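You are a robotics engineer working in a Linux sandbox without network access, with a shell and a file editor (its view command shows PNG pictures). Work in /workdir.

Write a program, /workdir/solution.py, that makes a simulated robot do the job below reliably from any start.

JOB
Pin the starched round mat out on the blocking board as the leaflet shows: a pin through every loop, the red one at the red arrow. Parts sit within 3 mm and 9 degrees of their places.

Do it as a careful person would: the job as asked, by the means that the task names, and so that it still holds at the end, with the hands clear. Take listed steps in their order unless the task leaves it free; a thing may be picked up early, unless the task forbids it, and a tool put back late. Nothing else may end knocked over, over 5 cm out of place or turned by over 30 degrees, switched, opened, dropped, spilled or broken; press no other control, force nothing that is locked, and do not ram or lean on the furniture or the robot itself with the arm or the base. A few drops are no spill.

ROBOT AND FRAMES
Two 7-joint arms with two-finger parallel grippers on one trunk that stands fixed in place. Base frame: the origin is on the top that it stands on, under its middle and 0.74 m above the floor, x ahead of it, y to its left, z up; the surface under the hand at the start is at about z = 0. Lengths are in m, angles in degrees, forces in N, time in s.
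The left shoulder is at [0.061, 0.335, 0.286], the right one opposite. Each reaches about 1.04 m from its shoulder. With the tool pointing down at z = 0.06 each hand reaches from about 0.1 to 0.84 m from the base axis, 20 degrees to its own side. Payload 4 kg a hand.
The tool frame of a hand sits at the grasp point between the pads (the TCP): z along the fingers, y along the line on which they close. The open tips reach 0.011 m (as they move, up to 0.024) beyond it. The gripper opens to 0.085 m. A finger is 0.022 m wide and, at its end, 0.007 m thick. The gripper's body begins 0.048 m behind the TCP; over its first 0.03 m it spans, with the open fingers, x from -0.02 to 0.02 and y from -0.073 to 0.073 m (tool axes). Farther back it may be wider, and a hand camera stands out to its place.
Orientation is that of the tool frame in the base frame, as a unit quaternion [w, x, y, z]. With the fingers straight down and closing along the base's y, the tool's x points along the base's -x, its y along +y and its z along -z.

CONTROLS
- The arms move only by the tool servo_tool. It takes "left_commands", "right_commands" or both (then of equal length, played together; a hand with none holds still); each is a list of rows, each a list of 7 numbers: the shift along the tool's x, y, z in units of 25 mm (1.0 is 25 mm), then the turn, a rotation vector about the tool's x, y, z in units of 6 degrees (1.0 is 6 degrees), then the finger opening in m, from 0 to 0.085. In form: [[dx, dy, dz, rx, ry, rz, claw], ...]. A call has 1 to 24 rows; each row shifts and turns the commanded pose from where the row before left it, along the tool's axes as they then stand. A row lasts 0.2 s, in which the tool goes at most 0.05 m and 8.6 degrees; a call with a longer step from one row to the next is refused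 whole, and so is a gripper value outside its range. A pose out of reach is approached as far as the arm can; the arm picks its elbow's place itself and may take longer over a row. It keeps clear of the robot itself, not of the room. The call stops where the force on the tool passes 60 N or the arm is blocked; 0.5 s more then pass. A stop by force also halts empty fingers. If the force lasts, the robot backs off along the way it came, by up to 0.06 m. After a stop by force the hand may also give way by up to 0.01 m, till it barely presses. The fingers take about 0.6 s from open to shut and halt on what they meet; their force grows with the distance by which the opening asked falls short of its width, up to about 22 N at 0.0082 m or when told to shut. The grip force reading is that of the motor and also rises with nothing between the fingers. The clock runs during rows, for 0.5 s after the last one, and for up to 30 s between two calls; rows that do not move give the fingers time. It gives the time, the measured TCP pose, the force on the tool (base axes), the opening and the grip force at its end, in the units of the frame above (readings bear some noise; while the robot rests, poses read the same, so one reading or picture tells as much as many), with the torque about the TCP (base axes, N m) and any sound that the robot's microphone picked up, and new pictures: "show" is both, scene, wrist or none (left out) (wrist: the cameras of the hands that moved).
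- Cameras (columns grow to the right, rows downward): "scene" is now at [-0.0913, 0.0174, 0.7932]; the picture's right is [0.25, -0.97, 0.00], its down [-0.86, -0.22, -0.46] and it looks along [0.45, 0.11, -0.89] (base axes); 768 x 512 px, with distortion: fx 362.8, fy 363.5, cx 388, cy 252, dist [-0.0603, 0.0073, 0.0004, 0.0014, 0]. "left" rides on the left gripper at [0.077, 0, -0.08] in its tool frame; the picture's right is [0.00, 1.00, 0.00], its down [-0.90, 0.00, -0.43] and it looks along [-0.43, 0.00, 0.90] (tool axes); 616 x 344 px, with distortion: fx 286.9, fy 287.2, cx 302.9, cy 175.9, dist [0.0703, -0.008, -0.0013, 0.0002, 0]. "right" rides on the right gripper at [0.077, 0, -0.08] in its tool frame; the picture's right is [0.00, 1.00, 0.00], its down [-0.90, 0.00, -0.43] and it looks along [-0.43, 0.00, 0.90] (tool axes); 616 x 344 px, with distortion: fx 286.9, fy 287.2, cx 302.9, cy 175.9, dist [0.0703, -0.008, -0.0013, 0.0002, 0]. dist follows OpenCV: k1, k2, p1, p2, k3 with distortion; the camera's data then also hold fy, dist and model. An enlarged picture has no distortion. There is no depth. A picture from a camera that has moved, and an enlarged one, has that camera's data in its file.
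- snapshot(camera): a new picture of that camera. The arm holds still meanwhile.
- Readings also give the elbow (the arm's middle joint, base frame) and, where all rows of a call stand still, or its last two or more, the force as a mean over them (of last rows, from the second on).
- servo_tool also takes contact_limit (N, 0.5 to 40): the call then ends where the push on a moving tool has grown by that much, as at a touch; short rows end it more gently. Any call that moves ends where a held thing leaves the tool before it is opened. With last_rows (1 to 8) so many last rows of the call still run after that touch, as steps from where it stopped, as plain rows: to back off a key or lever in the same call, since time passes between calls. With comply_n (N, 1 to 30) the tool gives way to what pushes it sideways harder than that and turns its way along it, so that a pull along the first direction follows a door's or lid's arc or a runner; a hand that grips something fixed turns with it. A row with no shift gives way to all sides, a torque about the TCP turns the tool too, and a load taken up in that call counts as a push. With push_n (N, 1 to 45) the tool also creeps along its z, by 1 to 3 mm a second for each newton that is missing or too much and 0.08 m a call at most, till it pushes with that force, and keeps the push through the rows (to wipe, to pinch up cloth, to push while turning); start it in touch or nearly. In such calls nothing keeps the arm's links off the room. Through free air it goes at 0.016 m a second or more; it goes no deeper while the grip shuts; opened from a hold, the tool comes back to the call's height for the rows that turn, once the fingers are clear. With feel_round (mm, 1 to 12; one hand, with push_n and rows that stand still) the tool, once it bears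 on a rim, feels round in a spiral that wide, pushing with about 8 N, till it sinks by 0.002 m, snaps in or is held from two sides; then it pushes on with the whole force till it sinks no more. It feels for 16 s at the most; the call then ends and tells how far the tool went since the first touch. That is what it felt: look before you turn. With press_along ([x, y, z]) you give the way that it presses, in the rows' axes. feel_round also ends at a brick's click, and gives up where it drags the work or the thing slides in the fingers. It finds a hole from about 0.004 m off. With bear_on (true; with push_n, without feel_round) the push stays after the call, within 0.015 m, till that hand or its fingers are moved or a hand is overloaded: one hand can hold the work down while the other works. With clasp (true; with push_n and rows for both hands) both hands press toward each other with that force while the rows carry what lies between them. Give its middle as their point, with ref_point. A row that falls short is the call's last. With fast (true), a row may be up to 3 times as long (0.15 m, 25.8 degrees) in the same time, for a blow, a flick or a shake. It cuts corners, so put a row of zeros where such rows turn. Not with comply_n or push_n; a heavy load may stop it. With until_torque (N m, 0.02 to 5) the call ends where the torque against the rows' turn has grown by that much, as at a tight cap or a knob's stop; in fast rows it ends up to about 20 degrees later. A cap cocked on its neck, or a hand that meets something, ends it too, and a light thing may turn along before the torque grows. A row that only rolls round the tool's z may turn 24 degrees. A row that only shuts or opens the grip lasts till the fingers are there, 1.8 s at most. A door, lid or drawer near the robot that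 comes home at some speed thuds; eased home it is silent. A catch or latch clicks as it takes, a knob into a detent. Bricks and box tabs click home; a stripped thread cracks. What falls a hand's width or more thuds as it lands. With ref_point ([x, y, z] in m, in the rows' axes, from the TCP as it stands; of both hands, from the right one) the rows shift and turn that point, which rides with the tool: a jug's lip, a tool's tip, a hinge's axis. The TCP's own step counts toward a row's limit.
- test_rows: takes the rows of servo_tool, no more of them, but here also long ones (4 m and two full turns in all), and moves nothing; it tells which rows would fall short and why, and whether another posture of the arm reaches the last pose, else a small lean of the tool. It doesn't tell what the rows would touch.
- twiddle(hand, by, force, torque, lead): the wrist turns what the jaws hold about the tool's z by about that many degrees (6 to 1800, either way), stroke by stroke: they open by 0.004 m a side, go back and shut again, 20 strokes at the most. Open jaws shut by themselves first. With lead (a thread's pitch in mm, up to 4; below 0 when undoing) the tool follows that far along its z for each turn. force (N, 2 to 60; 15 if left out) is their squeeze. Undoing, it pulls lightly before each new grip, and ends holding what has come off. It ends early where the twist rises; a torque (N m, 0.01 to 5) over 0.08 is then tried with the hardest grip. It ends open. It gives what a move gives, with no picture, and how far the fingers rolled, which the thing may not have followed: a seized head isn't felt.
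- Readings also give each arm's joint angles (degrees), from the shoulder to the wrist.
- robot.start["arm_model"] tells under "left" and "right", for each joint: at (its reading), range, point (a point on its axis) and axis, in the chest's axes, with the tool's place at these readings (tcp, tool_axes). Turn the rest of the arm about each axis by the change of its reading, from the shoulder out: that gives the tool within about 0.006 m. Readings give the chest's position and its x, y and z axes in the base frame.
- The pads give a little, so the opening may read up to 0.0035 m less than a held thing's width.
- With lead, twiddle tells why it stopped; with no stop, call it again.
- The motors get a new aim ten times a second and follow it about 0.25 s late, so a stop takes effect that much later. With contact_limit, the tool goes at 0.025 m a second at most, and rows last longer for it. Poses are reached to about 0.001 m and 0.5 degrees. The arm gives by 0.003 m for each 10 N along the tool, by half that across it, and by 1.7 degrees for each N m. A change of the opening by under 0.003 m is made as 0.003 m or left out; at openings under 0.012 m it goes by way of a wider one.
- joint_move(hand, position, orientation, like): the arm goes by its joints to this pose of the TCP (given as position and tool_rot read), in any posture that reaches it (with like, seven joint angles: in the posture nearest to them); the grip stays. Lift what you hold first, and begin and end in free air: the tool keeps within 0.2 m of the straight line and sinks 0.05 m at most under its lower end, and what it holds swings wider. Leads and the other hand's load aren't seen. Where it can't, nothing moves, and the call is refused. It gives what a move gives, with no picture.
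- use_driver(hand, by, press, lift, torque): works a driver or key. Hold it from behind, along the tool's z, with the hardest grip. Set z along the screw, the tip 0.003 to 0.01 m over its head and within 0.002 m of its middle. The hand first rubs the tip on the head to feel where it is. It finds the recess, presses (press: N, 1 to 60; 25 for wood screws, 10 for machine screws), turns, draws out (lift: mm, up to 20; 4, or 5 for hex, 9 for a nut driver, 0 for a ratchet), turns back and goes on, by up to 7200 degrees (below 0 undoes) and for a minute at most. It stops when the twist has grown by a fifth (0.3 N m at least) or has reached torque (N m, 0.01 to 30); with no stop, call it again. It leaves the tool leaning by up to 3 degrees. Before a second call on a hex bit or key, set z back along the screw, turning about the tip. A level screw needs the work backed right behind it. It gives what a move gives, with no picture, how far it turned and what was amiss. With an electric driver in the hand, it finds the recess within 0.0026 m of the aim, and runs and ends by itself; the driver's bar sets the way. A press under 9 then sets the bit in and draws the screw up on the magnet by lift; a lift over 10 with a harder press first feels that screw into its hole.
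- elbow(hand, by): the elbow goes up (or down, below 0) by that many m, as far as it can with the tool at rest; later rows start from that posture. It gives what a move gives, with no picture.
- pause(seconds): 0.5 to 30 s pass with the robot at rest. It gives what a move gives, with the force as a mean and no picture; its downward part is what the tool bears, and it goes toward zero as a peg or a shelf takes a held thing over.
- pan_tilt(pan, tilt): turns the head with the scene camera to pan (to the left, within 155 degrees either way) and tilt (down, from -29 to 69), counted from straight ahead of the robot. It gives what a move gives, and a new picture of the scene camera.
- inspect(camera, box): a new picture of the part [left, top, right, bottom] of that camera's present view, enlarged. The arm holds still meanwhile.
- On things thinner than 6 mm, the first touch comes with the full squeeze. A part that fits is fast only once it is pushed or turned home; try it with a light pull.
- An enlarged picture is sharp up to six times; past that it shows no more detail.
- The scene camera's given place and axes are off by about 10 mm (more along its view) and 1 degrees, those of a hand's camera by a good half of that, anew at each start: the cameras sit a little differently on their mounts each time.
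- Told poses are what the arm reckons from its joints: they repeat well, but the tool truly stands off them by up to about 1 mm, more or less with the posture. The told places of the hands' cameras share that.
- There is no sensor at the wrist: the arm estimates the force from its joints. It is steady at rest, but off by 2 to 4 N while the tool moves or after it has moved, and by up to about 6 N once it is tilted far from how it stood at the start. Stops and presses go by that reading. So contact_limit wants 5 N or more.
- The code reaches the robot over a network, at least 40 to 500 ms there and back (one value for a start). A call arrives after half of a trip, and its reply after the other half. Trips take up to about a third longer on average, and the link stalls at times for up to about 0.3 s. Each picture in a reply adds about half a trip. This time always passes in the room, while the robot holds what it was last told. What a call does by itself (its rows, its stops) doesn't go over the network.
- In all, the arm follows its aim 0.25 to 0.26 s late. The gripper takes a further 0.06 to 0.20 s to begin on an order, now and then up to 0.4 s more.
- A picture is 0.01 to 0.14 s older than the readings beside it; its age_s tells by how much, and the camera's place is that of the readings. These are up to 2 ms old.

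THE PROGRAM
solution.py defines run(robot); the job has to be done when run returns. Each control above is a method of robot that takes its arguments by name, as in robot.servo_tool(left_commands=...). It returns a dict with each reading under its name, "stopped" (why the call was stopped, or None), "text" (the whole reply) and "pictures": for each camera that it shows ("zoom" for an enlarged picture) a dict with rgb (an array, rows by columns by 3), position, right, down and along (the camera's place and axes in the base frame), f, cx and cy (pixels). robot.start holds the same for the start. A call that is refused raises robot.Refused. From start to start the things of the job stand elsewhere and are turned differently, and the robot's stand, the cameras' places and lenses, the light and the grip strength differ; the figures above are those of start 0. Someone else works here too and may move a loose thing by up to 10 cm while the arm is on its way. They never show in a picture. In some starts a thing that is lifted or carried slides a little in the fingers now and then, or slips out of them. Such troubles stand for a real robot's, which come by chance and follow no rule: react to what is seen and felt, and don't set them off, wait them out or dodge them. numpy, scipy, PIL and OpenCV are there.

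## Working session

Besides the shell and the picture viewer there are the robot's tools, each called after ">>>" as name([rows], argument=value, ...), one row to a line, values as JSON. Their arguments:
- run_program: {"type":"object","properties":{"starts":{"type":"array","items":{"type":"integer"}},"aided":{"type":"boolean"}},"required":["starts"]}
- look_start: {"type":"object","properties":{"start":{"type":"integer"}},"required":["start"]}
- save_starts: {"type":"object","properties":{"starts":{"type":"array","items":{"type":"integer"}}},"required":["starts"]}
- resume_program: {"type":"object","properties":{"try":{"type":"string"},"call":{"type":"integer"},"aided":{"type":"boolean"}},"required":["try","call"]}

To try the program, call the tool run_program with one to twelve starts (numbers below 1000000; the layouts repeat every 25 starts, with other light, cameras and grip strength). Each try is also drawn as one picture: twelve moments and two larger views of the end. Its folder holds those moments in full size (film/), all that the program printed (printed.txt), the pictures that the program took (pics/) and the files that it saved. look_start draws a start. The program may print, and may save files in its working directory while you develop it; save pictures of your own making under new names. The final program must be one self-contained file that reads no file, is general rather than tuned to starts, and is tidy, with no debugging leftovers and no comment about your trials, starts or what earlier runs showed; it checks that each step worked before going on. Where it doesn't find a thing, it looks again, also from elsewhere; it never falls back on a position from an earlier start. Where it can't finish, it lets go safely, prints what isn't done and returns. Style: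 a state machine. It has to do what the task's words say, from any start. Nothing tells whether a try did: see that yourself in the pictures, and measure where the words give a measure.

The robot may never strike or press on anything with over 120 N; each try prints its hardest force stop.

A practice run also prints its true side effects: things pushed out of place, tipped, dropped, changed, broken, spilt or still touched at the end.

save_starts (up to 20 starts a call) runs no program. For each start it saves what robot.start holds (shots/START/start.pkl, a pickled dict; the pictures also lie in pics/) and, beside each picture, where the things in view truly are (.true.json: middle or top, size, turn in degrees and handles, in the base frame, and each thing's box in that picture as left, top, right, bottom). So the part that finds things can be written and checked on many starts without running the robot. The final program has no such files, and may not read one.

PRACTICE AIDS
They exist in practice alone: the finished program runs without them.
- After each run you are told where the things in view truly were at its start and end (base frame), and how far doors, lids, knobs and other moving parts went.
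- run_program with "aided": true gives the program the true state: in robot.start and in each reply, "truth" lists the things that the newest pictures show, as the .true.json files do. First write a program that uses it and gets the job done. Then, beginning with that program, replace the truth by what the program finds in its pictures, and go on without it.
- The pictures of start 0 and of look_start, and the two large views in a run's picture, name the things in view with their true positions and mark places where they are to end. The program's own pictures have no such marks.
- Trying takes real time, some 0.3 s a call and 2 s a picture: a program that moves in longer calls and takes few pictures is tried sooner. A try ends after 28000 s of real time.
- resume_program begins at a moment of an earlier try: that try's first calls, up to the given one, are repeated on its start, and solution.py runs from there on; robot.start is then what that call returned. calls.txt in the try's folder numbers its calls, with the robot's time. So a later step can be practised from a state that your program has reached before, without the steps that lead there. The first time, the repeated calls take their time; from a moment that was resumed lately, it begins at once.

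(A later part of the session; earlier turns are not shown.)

```bash
cd /workdir && cat src/70_arm.py src/75_plans.py
```

```text
# ---------------------------------------------------------------- driving the robot

class Rig:
    """The robot with its newest readings, its two arms and its calibrated cameras."""

    def __init__(self, robot):
        self.robot, self.readings = robot, dict(robot.start)
        chest = pose(np.array(self.readings["chest axes"]).T, self.readings["chest position"])
        self.shapes = {hand: Kinematics(robot.start["arm_model"][hand], chest)
                       for hand in ("left", "right")}
        self.lenses = dict(robot.start["pictures"])
        self.corrections = {camera: np.eye(4) for camera in self.lenses}
        self.mounts = {hand: inverse(self.tool(hand)) @ camera_pose(self.lenses[hand])
                       for hand in self.shapes}
        self.finders = {camera: View(picture, np.eye(4)) for camera, picture in self.lenses.items()}

    def call(self, control, **arguments):
        try:
            reply = getattr(self.robot, control)(**arguments)
        except self.robot.Refused as refusal:
            raise Setback(f"{control} was refused: {refusal}") from refusal
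        self.readings.update(reply)
        return reply

    def tool(self, hand):
        w, x, y, z = self.readings[f"{hand}_tool_rot"]
        return pose(Rotation.from_quat([x, y, z, w]).as_matrix(), self.readings[f"{hand}_position"])

    def joints(self, hand):
        return np.array(self.readings[f"{hand}_joint angles"], float)

    def gap(self, hand):
        return self.readings[f"{hand}_finger_gap"]

    def spheres(self, hand):
        return self.shapes[hand].spheres(self.joints(hand), self.gap(hand))

    def view(self, camera, picture):
        spheres = np.concatenate([self.spheres(hand) for hand in self.shapes])
        spheres = spheres[length(spheres[:, :3] - picture["position"]) > 0.05]
        return View(picture, self.corrections[camera], spheres)

    def snapshot(self, camera):
        return self.view(camera, self.call("snapshot", camera=camera)["pictures"][camera])

    def turn_head(self, pan, tilt):
        picture = self.call("pan_tilt", pan=pan, tilt=tilt)["pictures"]["scene"]
        self.finders["scene"] = View(picture, np.eye(4))
        return self.view("scene", picture)

    def close_up(self, camera, points, margin):
        """An enlarged picture that holds these points with a margin (m) round them."""
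        finder, points = self.finders[camera], np.atleast_2d(points)
        told = finder.told if camera == "scene" else self.tool(camera) @ self.mounts[camera]
        finder.frame = told @ self.corrections[camera]
        pixels = finder.project(points)
        extent = np.ptp(pixels, axis=0) + 2 * margin / abs(finder.pixel_size(points.mean(0)))
        size = finder.size * np.clip((extent / finder.size).max(), 1 / 6, 0.95)
        corner = np.clip((pixels.max(0) + pixels.min(0) - size) / 2, 0, finder.size - size)
        box = [int(value) for value in np.r_[corner, corner + size]]
        return self.view(camera, self.call("inspect", camera=camera, box=box)["pictures"]["zoom"])


class Arm:
    """Moves one arm: by its joints through free air, and in straight lines near the work."""

    def __init__(self, rig, hand, world):
        self.rig, self.hand, self.world, self.shape = rig, hand, world, rig.shapes[hand]
        self.aim = self.tool
        self.opening = min(self.gap, 0.085)
        self.load = None
        self.refused = []
        self.random = np.random.default_rng(0)

    @property
    def tool(self):
        return self.rig.tool(self.hand)

    @property
    def joints(self):
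        return self.rig.joints(self.hand)

    @property
    def gap(self):
        return self.rig.gap(self.hand)

    def limb_clearance(self, joints):
        """Free room round the upper arm and forearm, and between the hand and the arm's foot."""
        limbs = self.shape.limb_points(joints)
        room = np.minimum(self.world.room_distance(limbs), limbs[..., 2] - 0.05).min(-1) - 0.07
        hand, tools = hand_spheres(0.03), self.shape.tool(joints)
        centres = hand[:, :3] @ np.swapaxes(tools[..., :3, :3], -1, -2) + tools[..., None, :3, 3]
        foot = segment_distance(centres, at_height(self.shape.points[0], 0), self.shape.shoulder)
        return np.minimum(room, (foot - hand[:, 3]).min(-1) - 0.055)

    def clearance(self, joints):
        hand = self.world.clearance(self.shape.tool(joints), self.gap, load=self.load)
        return np.minimum(hand, self.limb_clearance(joints) + 0.01)

    def postures(self, targets, origin=None):
        """Postures for the first pose that lead on through the others, as (cost, joints)."""
        first = self.shape.postures(targets[0])
        if not len(first):
            return []
        origin = self.joints if origin is None else origin
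        joints, good, margin, room = first, True, np.inf, np.inf
        for target in targets:
            previous = joints
            joints, reached = self.shape.refine(joints, target, 4)
            margin = np.minimum(margin, self.shape.margin(joints))
            room = np.minimum(room, self.limb_clearance(joints))
            good = good & reached & (abs(joints - previous).max(-1) < 50)
        for refused in self.refused:
            good = good & (abs(first - refused).max(-1) > 10)
        costs = (abs(first - origin) @ [2, 2, 2, 2, 1, 1, 0.7] / 600 + (first[:, 2] / 90) ** 2
                 + np.exp(-margin / 8) * 2 + np.exp(-np.maximum(room, 0) / 0.02)
                 + 0.6 * np.exp(-(joints[:, 5] / 15) ** 2))
        good = good & (margin > 3) & (room > 0)
        return sorted(zip(costs[good], first[good]), key=lambda entry: entry[0])

    def passable(self, a, b, room_at_a, room_at_b):
        """Whether the straight way between two postures keeps clear of everything."""
        count = int(abs(b - a).max() / 2) + 5
        joints = a + np.linspace(0, 1, count)[:, None] * (b - a)
        tools = self.shape.tool(joints)
        places, tips = tools[:, :3, 3], tools[:, :3, 3] + 0.04 * tools[:, :3, 2]
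        wanted = np.min([np.full(count, 0.02),
                         room_at_a - 0.002 + 0.1 * length(places - places[0]),
                         room_at_b - 0.002 + 0.1 * length(places - places[-1])], 0)
        return ((self.clearance(joints) > wanted).all() and (tools[:, 2, 2] < 0.1).all()
                and tips[:, 2].min() > min(0.04, tips[0, 2], tips[-1, 2]) - 0.002)

    def route(self, goal):
        """Postures to pass on the way to a goal posture, or None."""
        start = self.joints
        nodes = [start, goal]
        for batch in range(5):
            if batch == 1:
                for end, lift in itertools.product((start, goal), (0.05, 0.12)):
                    above = shifted(self.shape.tool(end), lift * UP)
                    nodes.append(self.shape.refine([end], above)[0][0])
            elif batch > 1:
                shares = self.random.uniform(0.1, 0.9, (40, 1))
                spread = self.random.normal(0, 9 * batch, (40, 7)) * [1, 0.7, 0.7, 0.7, 1, 1, 1]
                trials = start + shares * (goal - start) + spread
                nodes += list(trials[self.clearance(trials) > 0.03][:10])
            nodes = nodes[:2] + [node for node in nodes[2:] if self.shape.margin(node) > 3]
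            way = self.shortest_way(nodes)
            if way:
                return way
        return None

    def shortest_way(self, nodes):
        """The shortest passable chain from the first node to the second, or None."""
        rooms, places = self.clearance(np.array(nodes)), self.shape.tool(np.array(nodes))[:, :3, 3]

        def span(i, j):
            return abs(nodes[i] - nodes[j]).max() + 200 * length(places[i] - places[j]) + 5

        pending, reached = [(0, 0, [0])], set()
        while pending:
            pending.sort(reverse=True)
            _, cost, chain = pending.pop()
            last = chain[-1]
            if last in reached or last and not self.passable(
                    nodes[chain[-2]], nodes[last], rooms[chain[-2]], rooms[last]):
                continue
            if last == 1:
                return [nodes[i] for i in chain[1:]]
            reached.add(last)
            pending += [(cost + span(last, i) + (i != 1) * span(i, 1), cost + span(last, i),
                         chain + [i]) for i in range(len(nodes)) if i not in reached]
        return None

    def travel(self, target, then=()):
        """Goes through free air to a pose, in a posture from which the poses in then follow.

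        Returns False, without moving, if there is no free way.
        """
        for _, goal in self.postures([target, *then])[:4]:
            way = self.route(goal)
            if way:
                break
        else:
            return False
        for node in way:
            start = self.joints
            count = int(abs(node - start).max() / 45) + 1
            for step in range(1, count + 1):
                joints = start + (node - start) * step / count
                last = node is goal and step == count
                try:
                    self.joint_step(target if last else self.shape.tool(joints), joints)
                except Setback:
                    self.refused = self.refused[-5:] + [goal]
                    raise
        return True

    def joint_step(self, target, joints):
        x, y, z, w = Rotation.from_matrix(target[:3, :3]).as_quat().tolist()
        reply = self.rig.call("joint_move", hand=self.hand, position=target[:3, 3].tolist(),
                              orientation=[w, x, y, z], like=joints.tolist())
        self.settle(target, reply)
        if reply["stopped"]:
            raise Setback(reply["stopped"])

    def settle(self, target, reply):
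        """Keeps track of the commanded pose, which is what further rows start from."""
        distance, angle = pose_gap(target, self.tool)
        self.aim = self.tool if reply["stopped"] or distance > 0.004 or angle > 2 else target

    def glide(self, target, speed=0.1, touch=None):
        """Goes straight to a pose. With touch (N), a touch ends it, and it returns False."""
        distance, angle = pose_gap(self.aim, target)
        count = int(max(distance / (0.2 * speed), angle / (50 * speed), angle / 8)) + 1
        poses = [blend(self.aim, target, step / count) for step in range(count + 1)]
        rows = []
        for before, after in zip(poses, poses[1:]):
            step = inverse(before) @ after
            swing = Rotation.from_matrix(step[:3, :3]).as_rotvec(degrees=True)
            rows.append(np.r_[step[:3, 3] / 0.025, swing / 6, self.opening].tolist())
        options = {"contact_limit": touch} if touch else {}
        for first in range(0, count, 24):
            commands = {f"{self.hand}_commands": rows[first:first + 24]}
            reply = self.rig.call("servo_tool", **commands, **options)
            self.settle(poses[min(first + 24, count)], reply)
            if reply["stopped"] and touch:
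                return False
            if reply["stopped"]:
                raise Setback(reply["stopped"])
        if pose_gap(target, self.tool)[0] > 0.004:
            raise Setback("the hand fell short of its aim")
        return True

    def grip(self, opening):
        """Opens or shuts the fingers, and returns the gap that is left between them."""
        self.opening = float(opening)
        rows = [[0, 0, 0, 0, 0, 0, self.opening]] * 3
        self.rig.call("servo_tool", **{f"{self.hand}_commands": rows})
        return self.gap


# ---------------------------------------------------------------- choosing grips and places

SIDE_OPENING, END_OPENING, LOOP_OPENING = 0.026, 0.05, 0.032
SETTING_LEANS = (55, 50)
APPROACH, LIFT, SIGHT_HEIGHT = 0.04, 0.045, 0.075


@dataclass
class Grip:
    """A way to take a pin: the tool's pose, the opening before and the gap once it is held."""
    tool: np.ndarray
    opening: float
    width: float
    cost: float


def backed(tool, distance):
    """A tool pose drawn back along its fingers."""
    return shifted(tool, -distance * tool[:3, 2])


def held_angle(held):
    """The angle of a held pin from the fingers' direction toward the camera's side."""
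    return np.degrees(np.arctan2(held.axis[0], held.axis[2]))


def ready_to_set(held):
    """Whether a held pin can be stood upright and reaches far enough past the fingers."""
    return abs(held.axis[1]) < 0.1 and 8 < held_angle(held) < 43 and free_shaft(held) > 0.012


def free_shaft(held):
    """How far the tip of a held pin reaches past the fingers."""
    return ((held.tip - finger_points(2 * HEAD_RADIUS)) @ held.axis).min()


@functools.cache
def low_pad_point(lean):
    """The point of the pads for the axis of a lying pin, with the tips just off the surface."""
    pads = grid(np.zeros(3), FINGER_HALF, 0.0002)[..., [0, 2, 1]] + (FINGER_TIP - FINGER_HALF) * UP
    heights = pads @ hand_rotation(0, lean)[2]
    return pads[abs(heights - heights.min() - (HEAD_RADIUS - 0.0012)) < 0.00011].mean(0)


def setting_grip(pin, lean=SETTING_LEANS[0]):
    """The grip on a lying pin after which the hand can stand it upright."""
    tool = pose_through(hand_rotation(bearing(pin.axis), lean), low_pad_point(lean),
                        pin.head - 0.0025 * pin.axis)
    return Grip(tool, SIDE_OPENING, 2 * HEAD_RADIUS, 0.05 * (SETTING_LEANS[0] - lean))


def pin_grips(pin):
    """Every way to take a pin, whether or not there is room for it."""
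    yaw, width, middle = bearing(pin.axis), 2 * HEAD_RADIUS, np.array([0, 0, 0.02])
    if pin.axis[2] < -0.95:
        return [Grip(pose_through(hand_rotation(azimuth, lean), middle, pin.head), opening, width,
                     0.02 * abs(lean + 32) + (opening < SIDE_OPENING))
                for azimuth in range(0, 360, 15) for lean in (-32, -22, -14)
                for opening in (SIDE_OPENING, 0.021)]
    leans = (0, 15, -15, 30, -30, 42, 55)
    if abs(pin.axis[2]) > 0.3:
        azimuths = range(0, 360, 30) if pin.axis[2] > 0.95 else (yaw, yaw + 180)
        return [Grip(pose_through(hand_rotation(azimuth, lean), low_pad_point(lean), pin.head),
                     SIDE_OPENING, width, 3 - 0.05 * lean * (pin.axis[2] > 0.7))
                for azimuth in azimuths for lean in leans]
    grips = [setting_grip(pin, lean) for lean in SETTING_LEANS]
    for lean, flip in itertools.product(leans, (0, 180)):
        point, cost = low_pad_point(lean), 3 + 0.012 * abs(lean)
        for offset, opening in itertools.product((0, 0.005, -0.005, 0.009), (SIDE_OPENING, 0.02)):
            tool = pose_through(hand_rotation(yaw + flip, lean), point, pin.head + offset * pin.axis)
            grips.append(Grip(tool, opening, width,
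                              cost + 120 * abs(offset) + 0.6 * (opening < SIDE_OPENING)))
        tool = pose_through(hand_rotation(yaw + 90 + flip, lean), point,
                            pin.head + (PIN_TIP - HEAD_HALF) / 2 * pin.axis)
        grips += [Grip(tool, opening, PIN_TIP + HEAD_HALF, cost + 1.5 + (opening < END_OPENING))
                  for opening in (END_OPENING, 0.044)]
    return grips


def grip_path(tool):
    """The poses of a grip: before it, at it, and lifted."""
    return [backed(tool, APPROACH), backed(tool, APPROACH / 2), backed(tool, APPROACH / 5), tool,
            shifted(tool, LIFT / 3 * UP), shifted(tool, LIFT * UP)]


def path_cost(arm, path, opening, ignore=(), origin=None):
    """The cost of a short run of tool poses and the posture for it; None if it is blocked."""
    rooms = arm.world.clearance(np.array(path), opening, ignore)
    postures = arm.postures(path, origin) if rooms.min() > 0.0005 and rooms[0] > 0.003 else []
    if not postures:
        return None
    return postures[0][0] + 2.5 * np.exp(-rooms.min() / 0.004), postures[0][1]


def ranked(options):
    return [option for _, option in sorted(options, key=lambda entry: entry[0])]


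def usable_grips(arm, pin):
    """The grips on a pin for which there is room, the best first."""
    options = []
    for grip in sorted(pin_grips(pin), key=lambda grip: grip.cost):
        if len(options) >= 4 and grip.cost > min(cost for cost, _ in options):
            break
        found = path_cost(arm, grip_path(grip.tool), grip.opening, [pin])
        if found:
            options.append((grip.cost + found[0] + pin.tries * arm.random.uniform(), grip))
    return ranked(options)


def laying_pose(held, pin):
    """The tool pose that lays a held pin on the table where the given pin lies."""
    if abs(held.axis[1]) > 0.5:
        lean = min(range(-30, 56, 5), key=lambda lean: length(
            (low_pad_point(lean) - held.head)[[0, 2]]))
    else:
        lean = np.clip(np.copysign(90, held_angle(held)) - held_angle(held), -35, 57)
    azimuth = bearing(pin.axis) - bearing(hand_rotation(0, lean) @ held.axis)
    tool = pose_through(hand_rotation(azimuth, lean), held.head, pin.head)
    laid = held.moved(tool)
    lowest = min(apply(tool, finger_points(0.014))[:, 2].min(), laid.tip[2],
                 laid.head[2] - HEAD_RADIUS - HEAD_HALF * abs(laid.axis[2]))
    return shifted(tool, (0.0005 - lowest) * UP)


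def laying_places(arm, held):
    """Tool poses that lay a held pin where it can be taken for setting, the best first."""
    world, here = arm.world, arm.tool[:3, 3]
    spots = world.bare_table + HEAD_RADIUS * UP
    room = np.minimum(world.things_distance(spots), world.room_distance(spots) - 0.02)
    spots = spots[room > 0.04][np.argsort((length(spots - here) - 3 * np.minimum(room, 0.08))[
        room > 0.04])]
    options = []
    for spot in spots:
        for yaw in range(0, 360, 20):
            pin = Pin(held.colour, spot, heading(yaw))
            taking = grip_path(setting_grip(pin).tool)
            if world.clearance(np.array(taking), SIDE_OPENING).min() < 0.012:
                continue
            tool = laying_pose(held, pin)
            first = path_cost(arm, [shifted(tool, LIFT * UP), tool], END_OPENING)
            second = first and path_cost(arm, taking, SIDE_OPENING, origin=first[1])
            if second:
                options.append((first[0] + second[0], tool))
        if len(options) >= 30:
            break
    return ranked(options)


def setting_pose(held, azimuth, target):
    """The tool pose that holds a pin upright with its tip at the target."""
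    return pose_through(hand_rotation(azimuth, -held_angle(held)), held.tip, target)


def setting_depth(held):
    """How deep the tip can go before the fingers or the head would touch the mat."""
    return min(free_shaft(held), PIN_TIP - HEAD_HALF) - MAT_THICK - 0.0012


def setting_azimuths(arm, held, hole):
    """The sides from which the hand can set a held pin in a hole, the best first."""
    options = []
    for azimuth in range(0, 360, 10):
        deep = setting_pose(held, azimuth, hole - setting_depth(held) * UP)
        path = [setting_pose(held, azimuth, hole + height * UP) for height in (SIGHT_HEIGHT, 0.03)]
        found = path_cost(arm, path + [deep, backed(deep, APPROACH)], SIDE_OPENING + 0.006,
                          ("mat", "board"))
        if found:
            options.append((found[0], azimuth))
    return ranked(options)


def mat_rim(mat):
    """Spheres round the mat's rim."""
    points = apply(mat, OUTER_RING * heading(np.arange(0, 360, 12.0)))
    return np.c_[points, np.full(len(points), 0.009)]


def mat_carries(arm):
    """Ways to carry the mat by a loop, the best first, as (tool in the mat's frame, turn)."""
    world, options = arm.world, []
    mat = world.mat
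    for index, flip in itertools.product(range(LOOPS), (0, 180)):
        outward = heading(index * 360 / LOOPS)
        loop = apply(mat, OUTER_RING * outward)
        floor = max(world.support(point, mat=False) for point in loop + ring(0.025))
        below = np.clip(loop[2] - floor - 0.0004, 0.001, 0.0045)
        grip = pose_through(hand_rotation(bearing(outward) + flip, 0), FINGER_TIP * UP,
                            (MAT_RADIUS + 0.002 + FINGER_HALF) * outward - below * UP)
        for yaw in range(0, 360, 360 // LOOPS):
            goal = mat_goal(world.board, yaw)
            if pose_gap(mat, goal)[1] > 60:
                continue
            height = carry_height(world)
            ends = [level_pose(end[:3, 3], bearing(end[:3, 0]), height) for end in (mat, goal)]
            way = [blend(*ends, share) for share in np.linspace(0, 1, 5)]
            rim = np.array([mat_rim(frame)[:, :3] for frame in way])
            room = np.minimum(world.room_distance(rim),
                              length((rim - arm.shape.shoulder)[..., :2]) - 0.055).min(1)
            path = [backed(mat @ grip, APPROACH)] + [frame @ grip for frame in [mat, *way, goal]]
            found = (room.min() > min(0.02, room[0], room[-1]) - 0.002
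                     and path_cost(arm, path, LOOP_OPENING, ("mat", "board")))
            if found:
                options.append((found[0] + pose_gap(mat, goal)[1] / 100 - 300 * below, (grip, yaw)))
    return ranked(options)


def mat_goal(board, yaw):
    return board @ pose(turn("z", yaw), MAT_THICK / 2 * UP)


def carry_height(world):
    """The mat is only nudged if it already lies flat on the board, else lifted over everything."""
    loops = apply(inverse(world.board) @ world.mat, ring(OUTER_RING))
    flat = abs(loops[:, 2] - MAT_THICK / 2).max() < 0.001
    return world.mat[2, 3] if flat and length(loops.mean(0)) < 0.03 else STAND_TOP + 0.025
```

```bash
cd /workdir && cat src/80_job.py
```

```text
# ---------------------------------------------------------------- the job

MAX_SETBACKS, MAX_SETBACKS_IN_A_ROW, MAX_STEPS = 70, 16, 500


class Job:
    """A state machine: each state is a method that does one step and returns the next state."""

    def __init__(self, robot):
        self.rig, self.world = Rig(robot), World()
        self.arm, self.idle = Arm(self.rig, "left", self.world), Arm(self.rig, "right", self.world)
        self.world.trunk = (np.zeros(3), camera_pose(self.rig.lenses["scene"])[:3, 3])
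        self.calibrated = self.mat_in_place = self.finished = False
        self.pin = self.held = self.carry = self.unchecked = None
        self.setbacks = self.setbacks_in_a_row = 0

    def run(self):
        state = self.survey_room
        for _ in range(MAX_STEPS):
            try:
                state = state()
            except Setback as setback:
                print(f"{state.__name__}: {setback}")
                self.setbacks += 1
                self.setbacks_in_a_row += 1
                state = self.recover
            if (state is None or self.setbacks > MAX_SETBACKS
                    or self.setbacks_in_a_row > MAX_SETBACKS_IN_A_ROW):
                break
        self.leave()

    # ---- looking

    def close_up(self, points, margin):
        return self.rig.close_up(self.arm.hand, points, margin)

    def first_reached(self, arm, options, path_of, failure):
        """Travels to the start of the first option's path that the arm can get to."""
        for option in options[:5]:
            path = path_of(option)
            if arm.travel(path[0], path[1:]):
                return option
        raise Setback(failure)

    def view_from(self, target, distance, leans=(15, 0, 30, -15, 45, 60),
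                  azimuths=range(0, 360, 20)):
        """Brings the hand's camera to look at a point from this distance."""
        arm, options = self.arm, []
        sight = apply(self.rig.mounts[arm.hand], distance * unit(np.array([0, -0.15, 1])))
        for rank, lean in enumerate(leans):
            tools = np.array([pose_through(hand_rotation(azimuth, lean), sight, target)
                              for azimuth in azimuths])
            for tool in tools[self.world.clearance(tools, arm.gap) > 0.02]:
                options += [(cost + 0.25 * rank, tool) for cost, _ in arm.postures([tool])[:1]]
        self.first_reached(arm, ranked(options), lambda tool: [tool], "no place to look from")

    def park(self, arm):
        """Raises a hand in front of its own shoulder, out of the head camera's way."""
        options = []
        for reach, side, azimuth in itertools.product((0.22, 0.3), (0, -25, 25), range(0, 360, 30)):
            tool = pose(hand_rotation(azimuth, 0),
                        arm.shape.shoulder + reach * heading(side) + 0.07 * UP)
            if self.world.clearance(tool, arm.gap) > 0.03:
                options += [(cost + abs(side) / 50 + 4 * reach, tool)
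                            for cost, _ in arm.postures([tool])[:1]]
        self.first_reached(arm, ranked(options), lambda tool: [tool], "no place to park")

    def map_room(self, view):
        """Notes the walls, the leaflet, the pin block and the bare table round the board."""
        world = self.world
        world.walls = find_walls(view, world.board) or world.walls
        leaflet = find_leaflet(view, world.board, world.walls[0]) if world.walls else None
        if leaflet is not None:
            world.leaflet = leaflet
        self.note_block([view])
        spots = apply(world.board, grid(-BOARD_TOP * UP, 0.36, 0.03)).reshape(-1, 3)
        surroundings = spots[:, None] + np.r_[ring(0.025), ring(0.05)]
        bare = view.sample(table_mask(view, world.board) * view.open, surroundings).mean(1) > 0.75
        world.bare_table = spots[bare & (spots @ world.walls[0][0] > world.walls[0][1] - 0.7)
                                 if world.walls else bare]

    def note_block(self, views):
        block = find_slab(views, "block", BLOCK_SIZE, BLOCK_TOP, self.world.board[:3, 3], 0.5,
                          neutral=("blue", "red"))
        if block is not None:
            self.world.block = block

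    def track_board(self):
        """Checks with the head camera whether the board has moved; True if it has."""
        world = self.world
        view = self.rig.close_up("scene", world.board[:3, 3] + ring(0.24), 0)
        rough = find_slab([view], "wood", (BOARD_SIDE, BOARD_SIDE), BOARD_TOP, world.board[:3, 3],
                          0.33, neutral=("pink", "brown", "yellow", "red", "blue"))
        board = None if rough is None else fit_board(view, rough)
        if board is None:
            return False
        board = min((board @ pose(turn("z", 90 * k), 0) for k in range(4)),
                    key=lambda side: pose_gap(side, world.board)[1])
        moved = length(apply(board, ring(0.1)) - apply(world.board, ring(0.1))).max() > 0.004
        if moved:
            world.board = board
        return moved

    def look_at_board(self):
        """Measures the board from above, and returns the picture."""
        for _ in range(2):
            self.view_from(self.world.board[:3, 3], 0.3)
            view = self.close_up(self.world.board[:3, 3] + ring(0.14), 0)
            board = fit_board(view, self.world.board)
            if board is not None:
                self.world.board = board
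                return view
            self.park(self.arm)
            self.track_board()
        raise Setback("the board is not where it was")

    def next_hole(self):
        return next((entry for entry in PIN_ORDER if entry[0] not in self.world.placed), None)

    # ---- getting ready

    def survey_room(self):
        rig, world = self.rig, self.world
        pan, tilt = rig.robot.start["head pan, tilt"]
        for swing in (0, 20, -20, 40):
            wide = (rig.turn_head(pan + swing, tilt) if swing or self.setbacks
                    else rig.view("scene", rig.lenses["scene"]))
            world.board, _ = find_board([wide])
            if world.board is None:
                continue
            close = rig.close_up("scene", apply(world.board, ring(0.14)), 0.005)
            found = calibrate([close], world.board, 0.01, 1)
            if found:
                rig.corrections["scene"], world.board, _ = found
                wide.frame = wide.told @ rig.corrections["scene"]
            self.map_room(wide)
            if world.leaflet is not None:
                break
        else:
            raise Setback("the board and the leaflet are not in sight")
        middle = find_mat_roughly([wide], STAND_TOP)
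        world.mat = None if middle is None else level_pose(middle, 0, STAND_TOP + MAT_THICK / 2)
        world.other_arm = rig.spheres(self.arm.hand)
        try:
            self.park(self.idle)
        finally:
            world.other_arm = rig.spheres(self.idle.hand)
        return self.calibrate_cameras

    def calibrate_cameras(self):
        rig, world, views = self.rig, self.world, []
        first = bearing(self.arm.tool[:3, 0])
        steep, flat = (-15, -5, 5), (48, 38, 28)
        for side, leans, distance in ((0, steep, 0.3), (0, flat, 0.25), (90, flat, 0.28),
                                      (90, steep, 0.24), (180, flat, 0.24), (180, steep, 0.27),
                                      (270, flat, 0.27), (270, steep, 0.27)):
            if len(views) == 5:
                break
            with contextlib.suppress(Setback):
                self.view_from(world.board[:3, 3], distance, leans,
                               first + side + np.array([-20, 0, 20]))
                views.append(self.close_up(apply(world.board, ring(0.135)), 0.005))
        board, arrow_seen = find_board(views) if views else (None, False)
        found = arrow_seen and calibrate(views, board, 0.008, 1)
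        if not found or found[2] > 0.0008:
            raise Setback("the board's holes and arrow do not show clearly")
        rig.corrections[self.arm.hand], world.board, _ = found
        self.park(self.arm)
        close = rig.close_up("scene", apply(world.board, ring(0.15)), 0.005)
        found = calibrate([close], world.board, 0.01, 1e-5)
        if not found or found[2] > 0.0005 or length(found[0][:3, 3]) > 0.07:
            raise Setback("the two cameras do not agree on the board")
        rig.corrections["scene"] = found[0]
        self.map_room(rig.snapshot("scene"))
        self.calibrated = True
        return self.locate_mat

    # ---- the mat

    def locate_mat(self):
        world = self.world
        self.park(self.arm)
        self.track_board()
        view = self.rig.close_up("scene", world.board[:3, 3] + ring(0.36), 0)
        middle = find_mat_roughly([view], 0.035)
        if middle is None:
            middle = find_mat_roughly([self.rig.snapshot("scene")], 0.035)
        if middle is None:
            raise Setback("the mat is not in sight")
        world.mat = level_pose(middle, 0, STAND_TOP)
        world.note_pins(view)
        self.view_from(middle, 0.28)
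        view = self.close_up(middle + ring(0.12), 0.005)
        mat = find_mat(view, middle)
        if mat is None:
            raise Setback("the mat is not where it was seen")
        world.mat = mat
        if abs(apply(mat, ring(OUTER_RING))[:, 2] - STAND_TOP).max() < 0.004:
            world.stand = mat[:3, 3] if world.stand is None else world.stand
        return self.check_mat if mat_error(mat, world.board) < 0.004 else self.grip_mat

    def grip_mat(self):
        arm, world = self.arm, self.world
        arm.grip(LOOP_OPENING)

        def path_of(carry):
            frames = [blend(world.mat, mat_goal(world.board, carry[1]), share)
                      for share in np.linspace(0, 1, 5)]
            return [backed(world.mat @ carry[0], APPROACH)] + [f @ carry[0] for f in frames]

        grip, yaw = self.first_reached(arm, mat_carries(arm), path_of, "no loop can be reached")
        view = self.rig.snapshot(arm.hand)
        mat, share = fit_mat(view, mat_rays(view), world.mat,
                             np.array([0.01, 0.01, 1e-5, 1e-4, 1e-4, 0.1]))
        if share < 0.6 or pose_gap(mat @ grip, world.mat @ grip)[0] > 0.005:
            raise Setback("the mat has moved")
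        self.approach(mat @ grip)
        if not 0.011 < arm.grip(0) < 0.02:
            arm.grip(LOOP_OPENING)
            raise Setback("the fingers missed the loop")
        self.carry = (inverse(arm.tool) @ mat, yaw, carry_height(world))
        return self.lay_mat

    def lay_mat(self):
        arm, world = self.arm, self.world
        held, yaw, height = self.carry

        def carry_to(frame, z, speed, touch=None):
            target = level_pose(frame[:3, 3], bearing(frame[:3, 0]), z) @ inverse(held)
            reached = arm.glide(target, speed, touch)
            if arm.gap < 0.008:
                raise Setback("the mat slipped from the fingers")
            return reached

        if height > MAT_TOP:
            carry_to(world.mat, height, 0.03)
            carry_to(mat_goal(world.board, yaw), height, 0.06)
            if self.track_board():
                carry_to(mat_goal(world.board, yaw), height, 0.06)
            carry_to(mat_goal(world.board, yaw), MAT_TOP + 0.008, 0.04)
            view = self.rig.snapshot(arm.hand)
            mat, share = fit_mat(view, mat_rays(view), arm.tool @ held,
                                 np.array([0.01, 0.01, 0.003, 0.02, 0.02, 0.1]),
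                                 (0.005, 0.002, 0.0005))
            if share > 0.6:
                held = inverse(arm.tool) @ level_pose(mat[:3, 3], bearing(mat[:3, 0]),
                                                      (arm.tool @ held)[2, 3])
            tips_below = FINGER_TIP - held[2, 3]
            height = BOARD_TOP + max(tips_below, MAT_THICK / 2) + 0.0004
        carry_to(mat_goal(world.board, yaw), height, 0.01, touch=6)
        world.mat = level_pose((arm.tool @ held)[:3, 3], bearing((arm.tool @ held)[:3, 0]),
                               BOARD_TOP + MAT_THICK / 2)
        self.let_go(LOOP_OPENING)
        return self.check_mat

    def check_mat(self):
        world = self.world
        view = self.look_at_board()
        mat = find_mat(view, world.mat[:3, 3])
        if mat is None:
            raise Setback("the mat does not show on the board")
        world.mat = mat
        self.mat_in_place = mat_error(mat, world.board) < 0.0013 + 0.0002 * self.setbacks_in_a_row
        if self.mat_in_place:
            self.setbacks_in_a_row = 0
            return self.search_pins
        self.setbacks_in_a_row += 1
        return self.grip_mat

    # ---- the pins

    def search_pins(self):
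        """Looks from more and more places until a pin of the colour needed next shows."""
        world, colour = self.world, self.next_hole()[1]
        middle = world.board[:3, 3]
        self.park(self.arm)
        self.track_board()
        head_view = self.rig.close_up("scene", middle + 0.12 * world.walls[1][0] + ring(0.34), 0)
        world.note_pins(head_view)
        places = [] if world.block is None else [world.block[:3, 3]]
        places += [middle, *(middle + 0.28 * heading(np.arange(90, 450, 45.0)))]
        for place in places:
            with contextlib.suppress(Setback):
                self.view_from(place, 0.34)
                view = self.rig.snapshot(self.arm.hand)
                self.note_block([view, head_view])
                world.note_pins(view)
            if any(pin.colour == colour for pin in world.loose):
                return self.choose_pin
        world.note_pins(self.rig.snapshot("scene"))
        raise Setback(f"no loose {colour} pin is in sight")

    def choose_pin(self):
        world = self.world
        if self.next_hole() is None:
            return self.check_all
        pins = [pin for pin in world.loose if pin.colour == self.next_hole()[1]]
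        if not pins:
            return self.search_pins
        self.pin = min(pins, key=lambda pin: (pin.tries, length(pin.head - world.board[:3, 3])))
        return self.inspect_pin

    def inspect_pin(self):
        arm, world, pin = self.arm, self.world, self.pin
        pin.tries += 1
        self.view_from(pin.head, 0.19)
        view = self.close_up(pin.head, 0.05)
        if pin not in world.note_pins(view):
            world.loose = [other for other in world.loose if other is not pin]
            world.note_pins(self.rig.snapshot(arm.hand))
            raise Setback("the pin is no longer there")
        if pin.axis is None or pin.tries > 2:
            self.view_from(pin.head, 0.19, (45, -15, 60),
                           bearing(arm.tool[:3, 0]) + np.array([-120, -90, -60, 60, 90, 120]))
            found, share = pin_from_two_views([view, self.close_up(pin.head, 0.04)], pin.colour,
                                              pin.head)
            if share < 0.4:
                raise Setback("how the pin lies does not show")
            pin.head, pin.axis = found.head, found.axis
        return self.grip_pin

    def grip_pin(self):
        arm, world, pin = self.arm, self.world, self.pin
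        if arm.opening != SIDE_OPENING:
            arm.grip(SIDE_OPENING)
        grip = self.first_reached(arm, usable_grips(arm, pin), lambda grip: grip_path(grip.tool),
                                  "there is no room to grip the pin")
        view = self.close_up(pin.head, 0.022)
        outline = view.outline(pin_mask(view, pin.colour, pin.head))
        found, share = fit_pin([(view, outline)], pin, 1e-4, 0.004 if pin.axis[2] > -0.95 else 0.02)
        if (share < 0.4 or length(found.head - pin.head) > 0.005
                or angle_between(found.axis, pin.axis) > 12):
            pin.axis = None
            raise Setback("the pin has moved")
        swing = turn("z", (bearing(found.axis) - bearing(pin.axis)) * (abs(pin.axis[2]) < 0.9))
        tool = pose(swing, found.head - swing @ pin.head) @ grip.tool
        pin.head, pin.axis = found.head, found.axis
        if arm.opening != grip.opening:
            arm.grip(grip.opening)
        self.approach(tool)
        held = pin.moved(inverse(arm.tool))
        if not -0.004 < arm.grip(0) - grip.width < 0.002:
            arm.grip(grip.opening)
            raise Setback("the fingers missed the pin")
        if abs(held.axis[1]) < 0.5:
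            held.head, held.axis = held.head * [1, 0, 1], unit(held.axis * [1, 0, 1])
        self.held = held
        world.loose.remove(pin)
        arm.load = np.array([[*held.head, 0.012], [*held.tip, 0.003]])
        arm.glide(shifted(arm.aim, LIFT * UP), 0.05)
        if arm.gap < 0.008:
            raise Setback("the pin slipped from the fingers")
        return self.set_pin if ready_to_set(held) else self.lay_pin

    def lay_pin(self):
        """Lays the held pin on the table so that it can be gripped for setting."""
        arm, held = self.arm, self.held
        tool = self.first_reached(arm, laying_places(arm, held),
                                  lambda tool: [shifted(tool, LIFT * UP), tool],
                                  "there is no room to lay the pin down")
        arm.glide(shifted(tool, 0.015 * UP))
        arm.glide(tool, 0.012, touch=5)
        laid = held.moved(arm.tool)
        self.pin = Pin(held.colour, at_height(laid.head, HEAD_RADIUS),
                       heading(bearing(laid.axis)))
        self.world.loose.append(self.pin)
        self.let_go(END_OPENING if arm.gap > 0.02 else SIDE_OPENING)
        return self.grip_pin

    def set_pin(self):
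        arm, world = self.arm, self.world
        index, colour = self.next_hole()
        hole = world.hole(index)
        azimuth = self.first_reached(
            arm, setting_azimuths(arm, self.held, hole),
            lambda azimuth: [setting_pose(self.held, azimuth, hole + height * UP)
                             for height in (SIGHT_HEIGHT, 0.03, -0.01)],
            "the hole cannot be reached")
        hole = find_hole(self.close_up(hole, 0.016), hole)
        if hole is None:
            if self.track_board():
                return self.set_pin
            raise Setback("the hole does not show through its loop")
        arm.glide(setting_pose(self.held, azimuth, hole + 0.012 * UP))
        for ahead, aside in ((0, 0), (1.6, 0), (-1.6, 0), (0, 1.5), (0, -1.5), (3, 0), (-3, 0)):
            pin = self.held.moved(arm.tool)
            held = fit_held_pin(self.close_up([pin.head - HEAD_HALF * pin.axis, pin.tip], 0.008),
                                arm.tool, self.held)
            self.held = held or self.held
            if held is None or not ready_to_set(held):
                break
            target = hole + (ahead * heading(azimuth) + aside * heading(azimuth + 90)) / 1000
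            if self.insert(azimuth, target):
                world.placed[index], self.unchecked = colour, index
                self.let_go(SIDE_OPENING)
                return self.check_pin
            arm.glide(setting_pose(held, azimuth, target + 0.012 * UP), 0.04)
        arm.glide(shifted(arm.aim, 0.03 * UP))
        raise Setback("the pin did not go in")

    def insert(self, azimuth, target):
        """Lowers the held pin's tip at the target; True if the shaft has entered a hole."""
        arm, held = self.arm, self.held
        arm.glide(setting_pose(held, azimuth, target + 0.007 * UP), 0.04)
        deep = setting_pose(held, azimuth, target - setting_depth(held) * UP)

        def depth():
            return BOARD_TOP - apply(arm.tool, held.tip)[2]

        if not arm.glide(deep, 0.007, touch=5) and depth() > 0.002:
            arm.glide(deep, 0.007, touch=9)
        if arm.gap < 0.008:
            raise Setback("the pin slipped from the fingers")
        return depth() > 0.0055

    def check_pin(self):
        """Looks whether the pin that was just let go stands in its hole, fully down."""
        world, index = self.world, self.unchecked
        colour = world.placed.pop(index)
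        self.unchecked = None
        expected = Pin(colour, at_height(world.hole(index), HEAD_IN_BOARD), -UP)
        view = self.close_up(expected.head, 0.022)
        outline = view.outline(pin_mask(view, colour, expected.head))
        pin, share = fit_pin([(view, outline)], expected, 0.005, 0.1)
        print('check_pin', index, ((pin.head - expected.head) * 1000).round(1), round(angle_between(pin.axis, -UP)), round(share, 2))
        world.placed[index] = colour
        self.setbacks_in_a_row = 0
        return self.choose_pin

    def check_all(self):
        self.look_at_board()
        self.finished = True
        return None

    # ---- shared moves, recovery and the end

    def approach(self, tool):
        """Brings the open fingers round a thing, stopping at a touch."""
        arm = self.arm
        arm.glide(backed(tool, 0.75 * APPROACH))
        if arm.glide(backed(tool, 0.004), 0.025, touch=6) and arm.glide(tool, 0.008, touch=5):
            return
        if pose_gap(arm.tool, tool)[0] > 0.0025:
            arm.glide(backed(tool, APPROACH))
            raise Setback("the fingers met something on their way")
        arm.glide(shifted(arm.aim, 0.0005 * UP))

    def let_go(self, opening):
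        self.arm.grip(opening)
        self.held = self.carry = self.arm.load = None
        self.arm.glide(backed(self.arm.aim, APPROACH), 0.06)

    def recover(self):
        """Gets the hand clear after a setback and works out where to go on."""
        arm = self.arm
        if not self.calibrated:
            return self.survey_room
        if self.carry and arm.gap > 0.008:
            arm.glide(shifted(arm.aim, -0.06 * UP), 0.015, touch=5)
            self.let_go(LOOP_OPENING)
        dropped = self.held is not None and arm.grip(0) < 0.008
        if dropped or self.carry:
            self.held = self.carry = arm.load = None
        low = 0.085 - arm.tool[2, 3]
        if low > 0:
            arm.glide(shifted(arm.aim, low * UP), 0.025, touch=15)
        if self.held is not None:
            return self.lay_pin
        if not self.mat_in_place:
            return self.locate_mat
        return self.search_pins if dropped else self.choose_pin

    def leave(self):
        with contextlib.suppress(Setback):
            self.park(self.arm)
        print("done" if self.finished else "NOT done", self.setbacks)


def run(robot):
    Job(robot).run()
```

```bash
cd /workdir && cat dev_rec.py dev_trace.py replay.py; ls runs/009_start0 runs/009_start20; cat runs/009_start0/trace.txt | cut -c1-220 | head -90
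```

```text
import pickle as _pk, time as _tm, traceback as _tb
class _Rec:
    def __init__(s, robot):
        s.r=robot; s.Refused=robot.Refused; s.start=robot.start; s.log=[('start',{},s.strip(robot.start))]; s.truth=robot.start.get('truth'); s.npic=0
    def strip(s,r):
        r=dict(r); r['pictures']={c:{k:v for k,v in p.items() if k!='rgb'} for c,p in (r.get('pictures') or {}).items()}; return r
    def __getattr__(s,n):
        def f(**kw):
            try: r=getattr(s.r,n)(**kw)
            except s.Refused as e:
                s.log.append((n,kw,str(e))); raise
            s.log.append((n,kw,s.strip(r)))
            if r.get('truth'): s.truth=r['truth']
            return r
        return f
_run0=run
def run(robot):
    global REC
    REC=rec=_Rec(robot); t0=_tm.time()
    try: _run0(rec)
    except Exception: print(_tb.format_exc())
    _pk.dump(rec.log,open('log.pkl','wb'))
    print('real',round(_tm.time()-t0),'cpu',round(_tm.process_time()))


def _wrap_states():
    import functools
    for n in ['survey_room','calibrate_cameras','locate_mat','grip_mat','lay_mat','check_mat','search_pins','inspect_pin','grip_pin','lay_pin','set_pin','insert','check_pin','press_pin','check_all','recover']:
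        if not hasattr(Job,n): continue
        def mk(f):
            @functools.wraps(f)
            def g(self,*a):
                TR.write(f"[{len(REC.log)-1}] t={self.rig.readings['t']} {f.__name__}\n"); TR.flush()
                SNAP.append((len(REC.log)-1,f.__name__,_pk.dumps(dict(corr=self.rig.corrections,world={k:([vars(p) for p in v] if k=='loose' else v) for k,v in vars(self.world).items()},held=self.held and vars(self.held),pin=self.pin and vars(self.pin),args=a))))
                try: return f(self,*a)
                except Setback as e:
                    TR.write(f"   SETBACK {e}\n"); raise
                finally: _pk.dump(SNAP,open('snap.pkl','wb'))
            return g
        setattr(Job,n,mk(getattr(Job,n)))
    def spy(n,fmt):
        f=globals()[n]
        def g(*a,**k):
            r=f(*a,**k); TR.write(f"   {n} {fmt(a,r)}\n"); TR.flush(); return r
        globals()[n]=g
    spy('mat_error',lambda a,r:round(r*1000,2))
    spy('calibrate',lambda a,r:r and (len(a[0]),(r[0][:3,3]*1000).round(1),r[1][:2,3].round(4),bearing(r[1][:3,0]).round(2),round(r[2]*1000,2)))
    spy('find_hole',lambda a,r:None if r is None else ((r-a[1])*1000).round(1))
    spy('fit_held_pin',lambda a,r:r and (((r.tip-a[2].tip)*1000).round(1),round(held_angle(r)-held_angle(a[2]),1)))
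TR=open('trace.txt','w'); SNAP=[]
_wrap_states()
import pickle,glob,cv2,numpy as np,os
import sol
def loadlog(D):
    log=pickle.load(open(D+'/log.pkl','rb'))
    files=sorted(glob.glob(D+'/pics/*.png'),key=lambda f:int(os.path.basename(f).split('_')[0]))
    for n,kw,r in log:
        if isinstance(r,str): continue
        for c,p in r['pictures'].items():
            f=next((f for f in files if f.endswith(c+'.png')),None)
            if f: files.remove(f); p['file']=f
    return log
def fill(r):
    r=dict(r); r['pictures']={c:dict(p,rgb=cv2.imread(p['file'])[:,:,::-1].copy()) for c,p in r['pictures'].items()}; return r
class Fake:
    class Refused(Exception): pass
    def __init__(s,D): s.log=loadlog(D); s.start=fill(s.log[0][2]); s.i=0
def views(D,corr=None):
    f=Fake(D); rig=sol.Rig(f); out=[]
    if corr: rig.corrections.update(corr)
    acc={}
    for i,(n,kw,r) in enumerate(f.log):
        if isinstance(r,str): continue
        acc.update(r)
        if i and r['pictures']: out.append((i,kw.get('camera','scene'),dict(acc)))
    def get(k):
        i,cam,r=out[k]; r=fill(r); rig.readings.update(r); v=rig.view(cam,list(r['pictures'].values())[0])
        v.truth=r.get('truth'); v.tool=rig.tool('left'); v.gap=rig.gap('left'); v.cam=cam; v.call=i
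        return v
    return rig,out,get
def bgr(v): return v.rgb.clip(0,255).astype('u1')[:,:,::-1].copy()
def dots(im,uv,c=(0,255,0),r=1):
    for u in np.reshape(uv,(-1,2)):
        if abs(u).max()<5000: cv2.circle(im,(int(round(u[0]*16)),int(round(u[1]*16))),int(r*16),c,-1,cv2.LINE_AA,4)
def sheet(ims,cols,out='pics/m1.png',scale=1):
    h=max(i.shape[0] for i in ims); w=max(i.shape[1] for i in ims); M=np.zeros((-(-len(ims)//cols)*h,cols*w,3),'u1')
    for k,i in enumerate(ims): M[k//cols*h:k//cols*h+i.shape[0],k%cols*w:k%cols*w+i.shape[1]]=i
    cv2.imwrite(out,cv2.resize(M,None,fx=scale,fy=scale,interpolation=cv2.INTER_AREA))
def tboard(T):
    t=[t for t in T if 'board' in t['name']][0]; return sol.level_pose(t['centre'],t['yaw']+90,0.02)
runs/009_start0:
calls.txt
film
film.png
log.pkl
pics
printed.txt
snap.pkl
solution.py
trace.txt

runs/009_start20:
calls.txt
film
film.png
log.pkl
pics
printed.txt
snap.pkl
solution.py
trace.txt
[0] t=0.0 survey_room
   calibrate (1, array([-0. ,  4.8, 15. ]), array([0.3396, 0.0998]), np.float64(-100.95), np.float64(0.03))
[3] t=6.0 calibrate_cameras
   calibrate (5, array([-2.4, -2.1,  1. ]), array([0.3487, 0.1049]), np.float64(-101.21), np.float64(0.17))
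   calibrate (1, array([-4.2, -3.7, 19.7]), array([0.3487, 0.1049]), np.float64(-101.21), np.float64(0.02))
[28] t=60.1 locate_mat
   mat_error 259.02
[35] t=72.4 grip_mat
[43] t=87.7 lay_mat
[51] t=101.8 check_mat
   mat_error 2.03
[53] t=104.1 grip_mat
[60] t=115.2 lay_mat
[63] t=119.5 check_mat
   mat_error 2.05
[65] t=122.2 grip_mat
[72] t=133.5 lay_mat
[75] t=137.5 check_mat
   mat_error 0.99
[77] t=140.2 search_pins
[82] t=146.3 inspect_pin
[84] t=149.0 grip_pin
[95] t=170.2 lay_pin
   SETBACK stopped (left hand): the held thing left the tool; the commanded pose is now the measured one
[98] t=181.9 recover
[99] t=183.2 search_pins
[107] t=195.2 inspect_pin
   SETBACK the pin is no longer there
[113] t=203.7 recover
[114] t=207.2 search_pins
   SETBACK joint_move was refused: it found no way there; nothing moved
[115] t=207.2 recover
[116] t=208.8 search_pins
   SETBACK joint_move was refused: it found no way there; nothing moved
[117] t=208.8 recover
[118] t=210.3 search_pins
   SETBACK joint_move was refused: it found no way there; nothing moved
[119] t=210.3 recover
[119] t=210.3 search_pins
   SETBACK joint_move was refused: it found no way there; nothing moved
[120] t=210.3 recover
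[120] t=210.3 search_pins
   SETBACK joint_move was refused: it found no way there; nothing moved
[121] t=210.3 recover
[121] t=210.3 search_pins
   SETBACK joint_move was refused: it found no way there; nothing moved
[122] t=210.3 recover
[122] t=210.3 search_pins
   SETBACK joint_move was refused: it found no way there; nothing moved
[123] t=210.3 recover
[123] t=210.3 search_pins
   SETBACK joint_move was refused: it found no way there; nothing moved
[124] t=210.3 recover
[124] t=210.3 search_pins
   SETBACK joint_move was refused: it found no way there; nothing moved
[125] t=210.3 recover
[125] t=210.3 search_pins
   SETBACK joint_move was refused: it found no way there; nothing moved
[126] t=210.3 recover
[126] t=210.3 search_pins
   SETBACK joint_move was refused: it found no way there; nothing moved
[127] t=210.3 recover
[127] t=210.3 search_pins
   SETBACK joint_move was refused: it found no way there; nothing moved
[128] t=210.3 recover
[128] t=210.3 search_pins
   SETBACK joint_move was refused: it found no way there; nothing moved
[129] t=210.3 recover
[129] t=210.3 search_pins
   SETBACK joint_move was refused: it found no way there; nothing moved
[130] t=210.3 recover
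[130] t=210.3 search_pins
   SETBACK joint_move was refused: it found no way there; nothing moved
```

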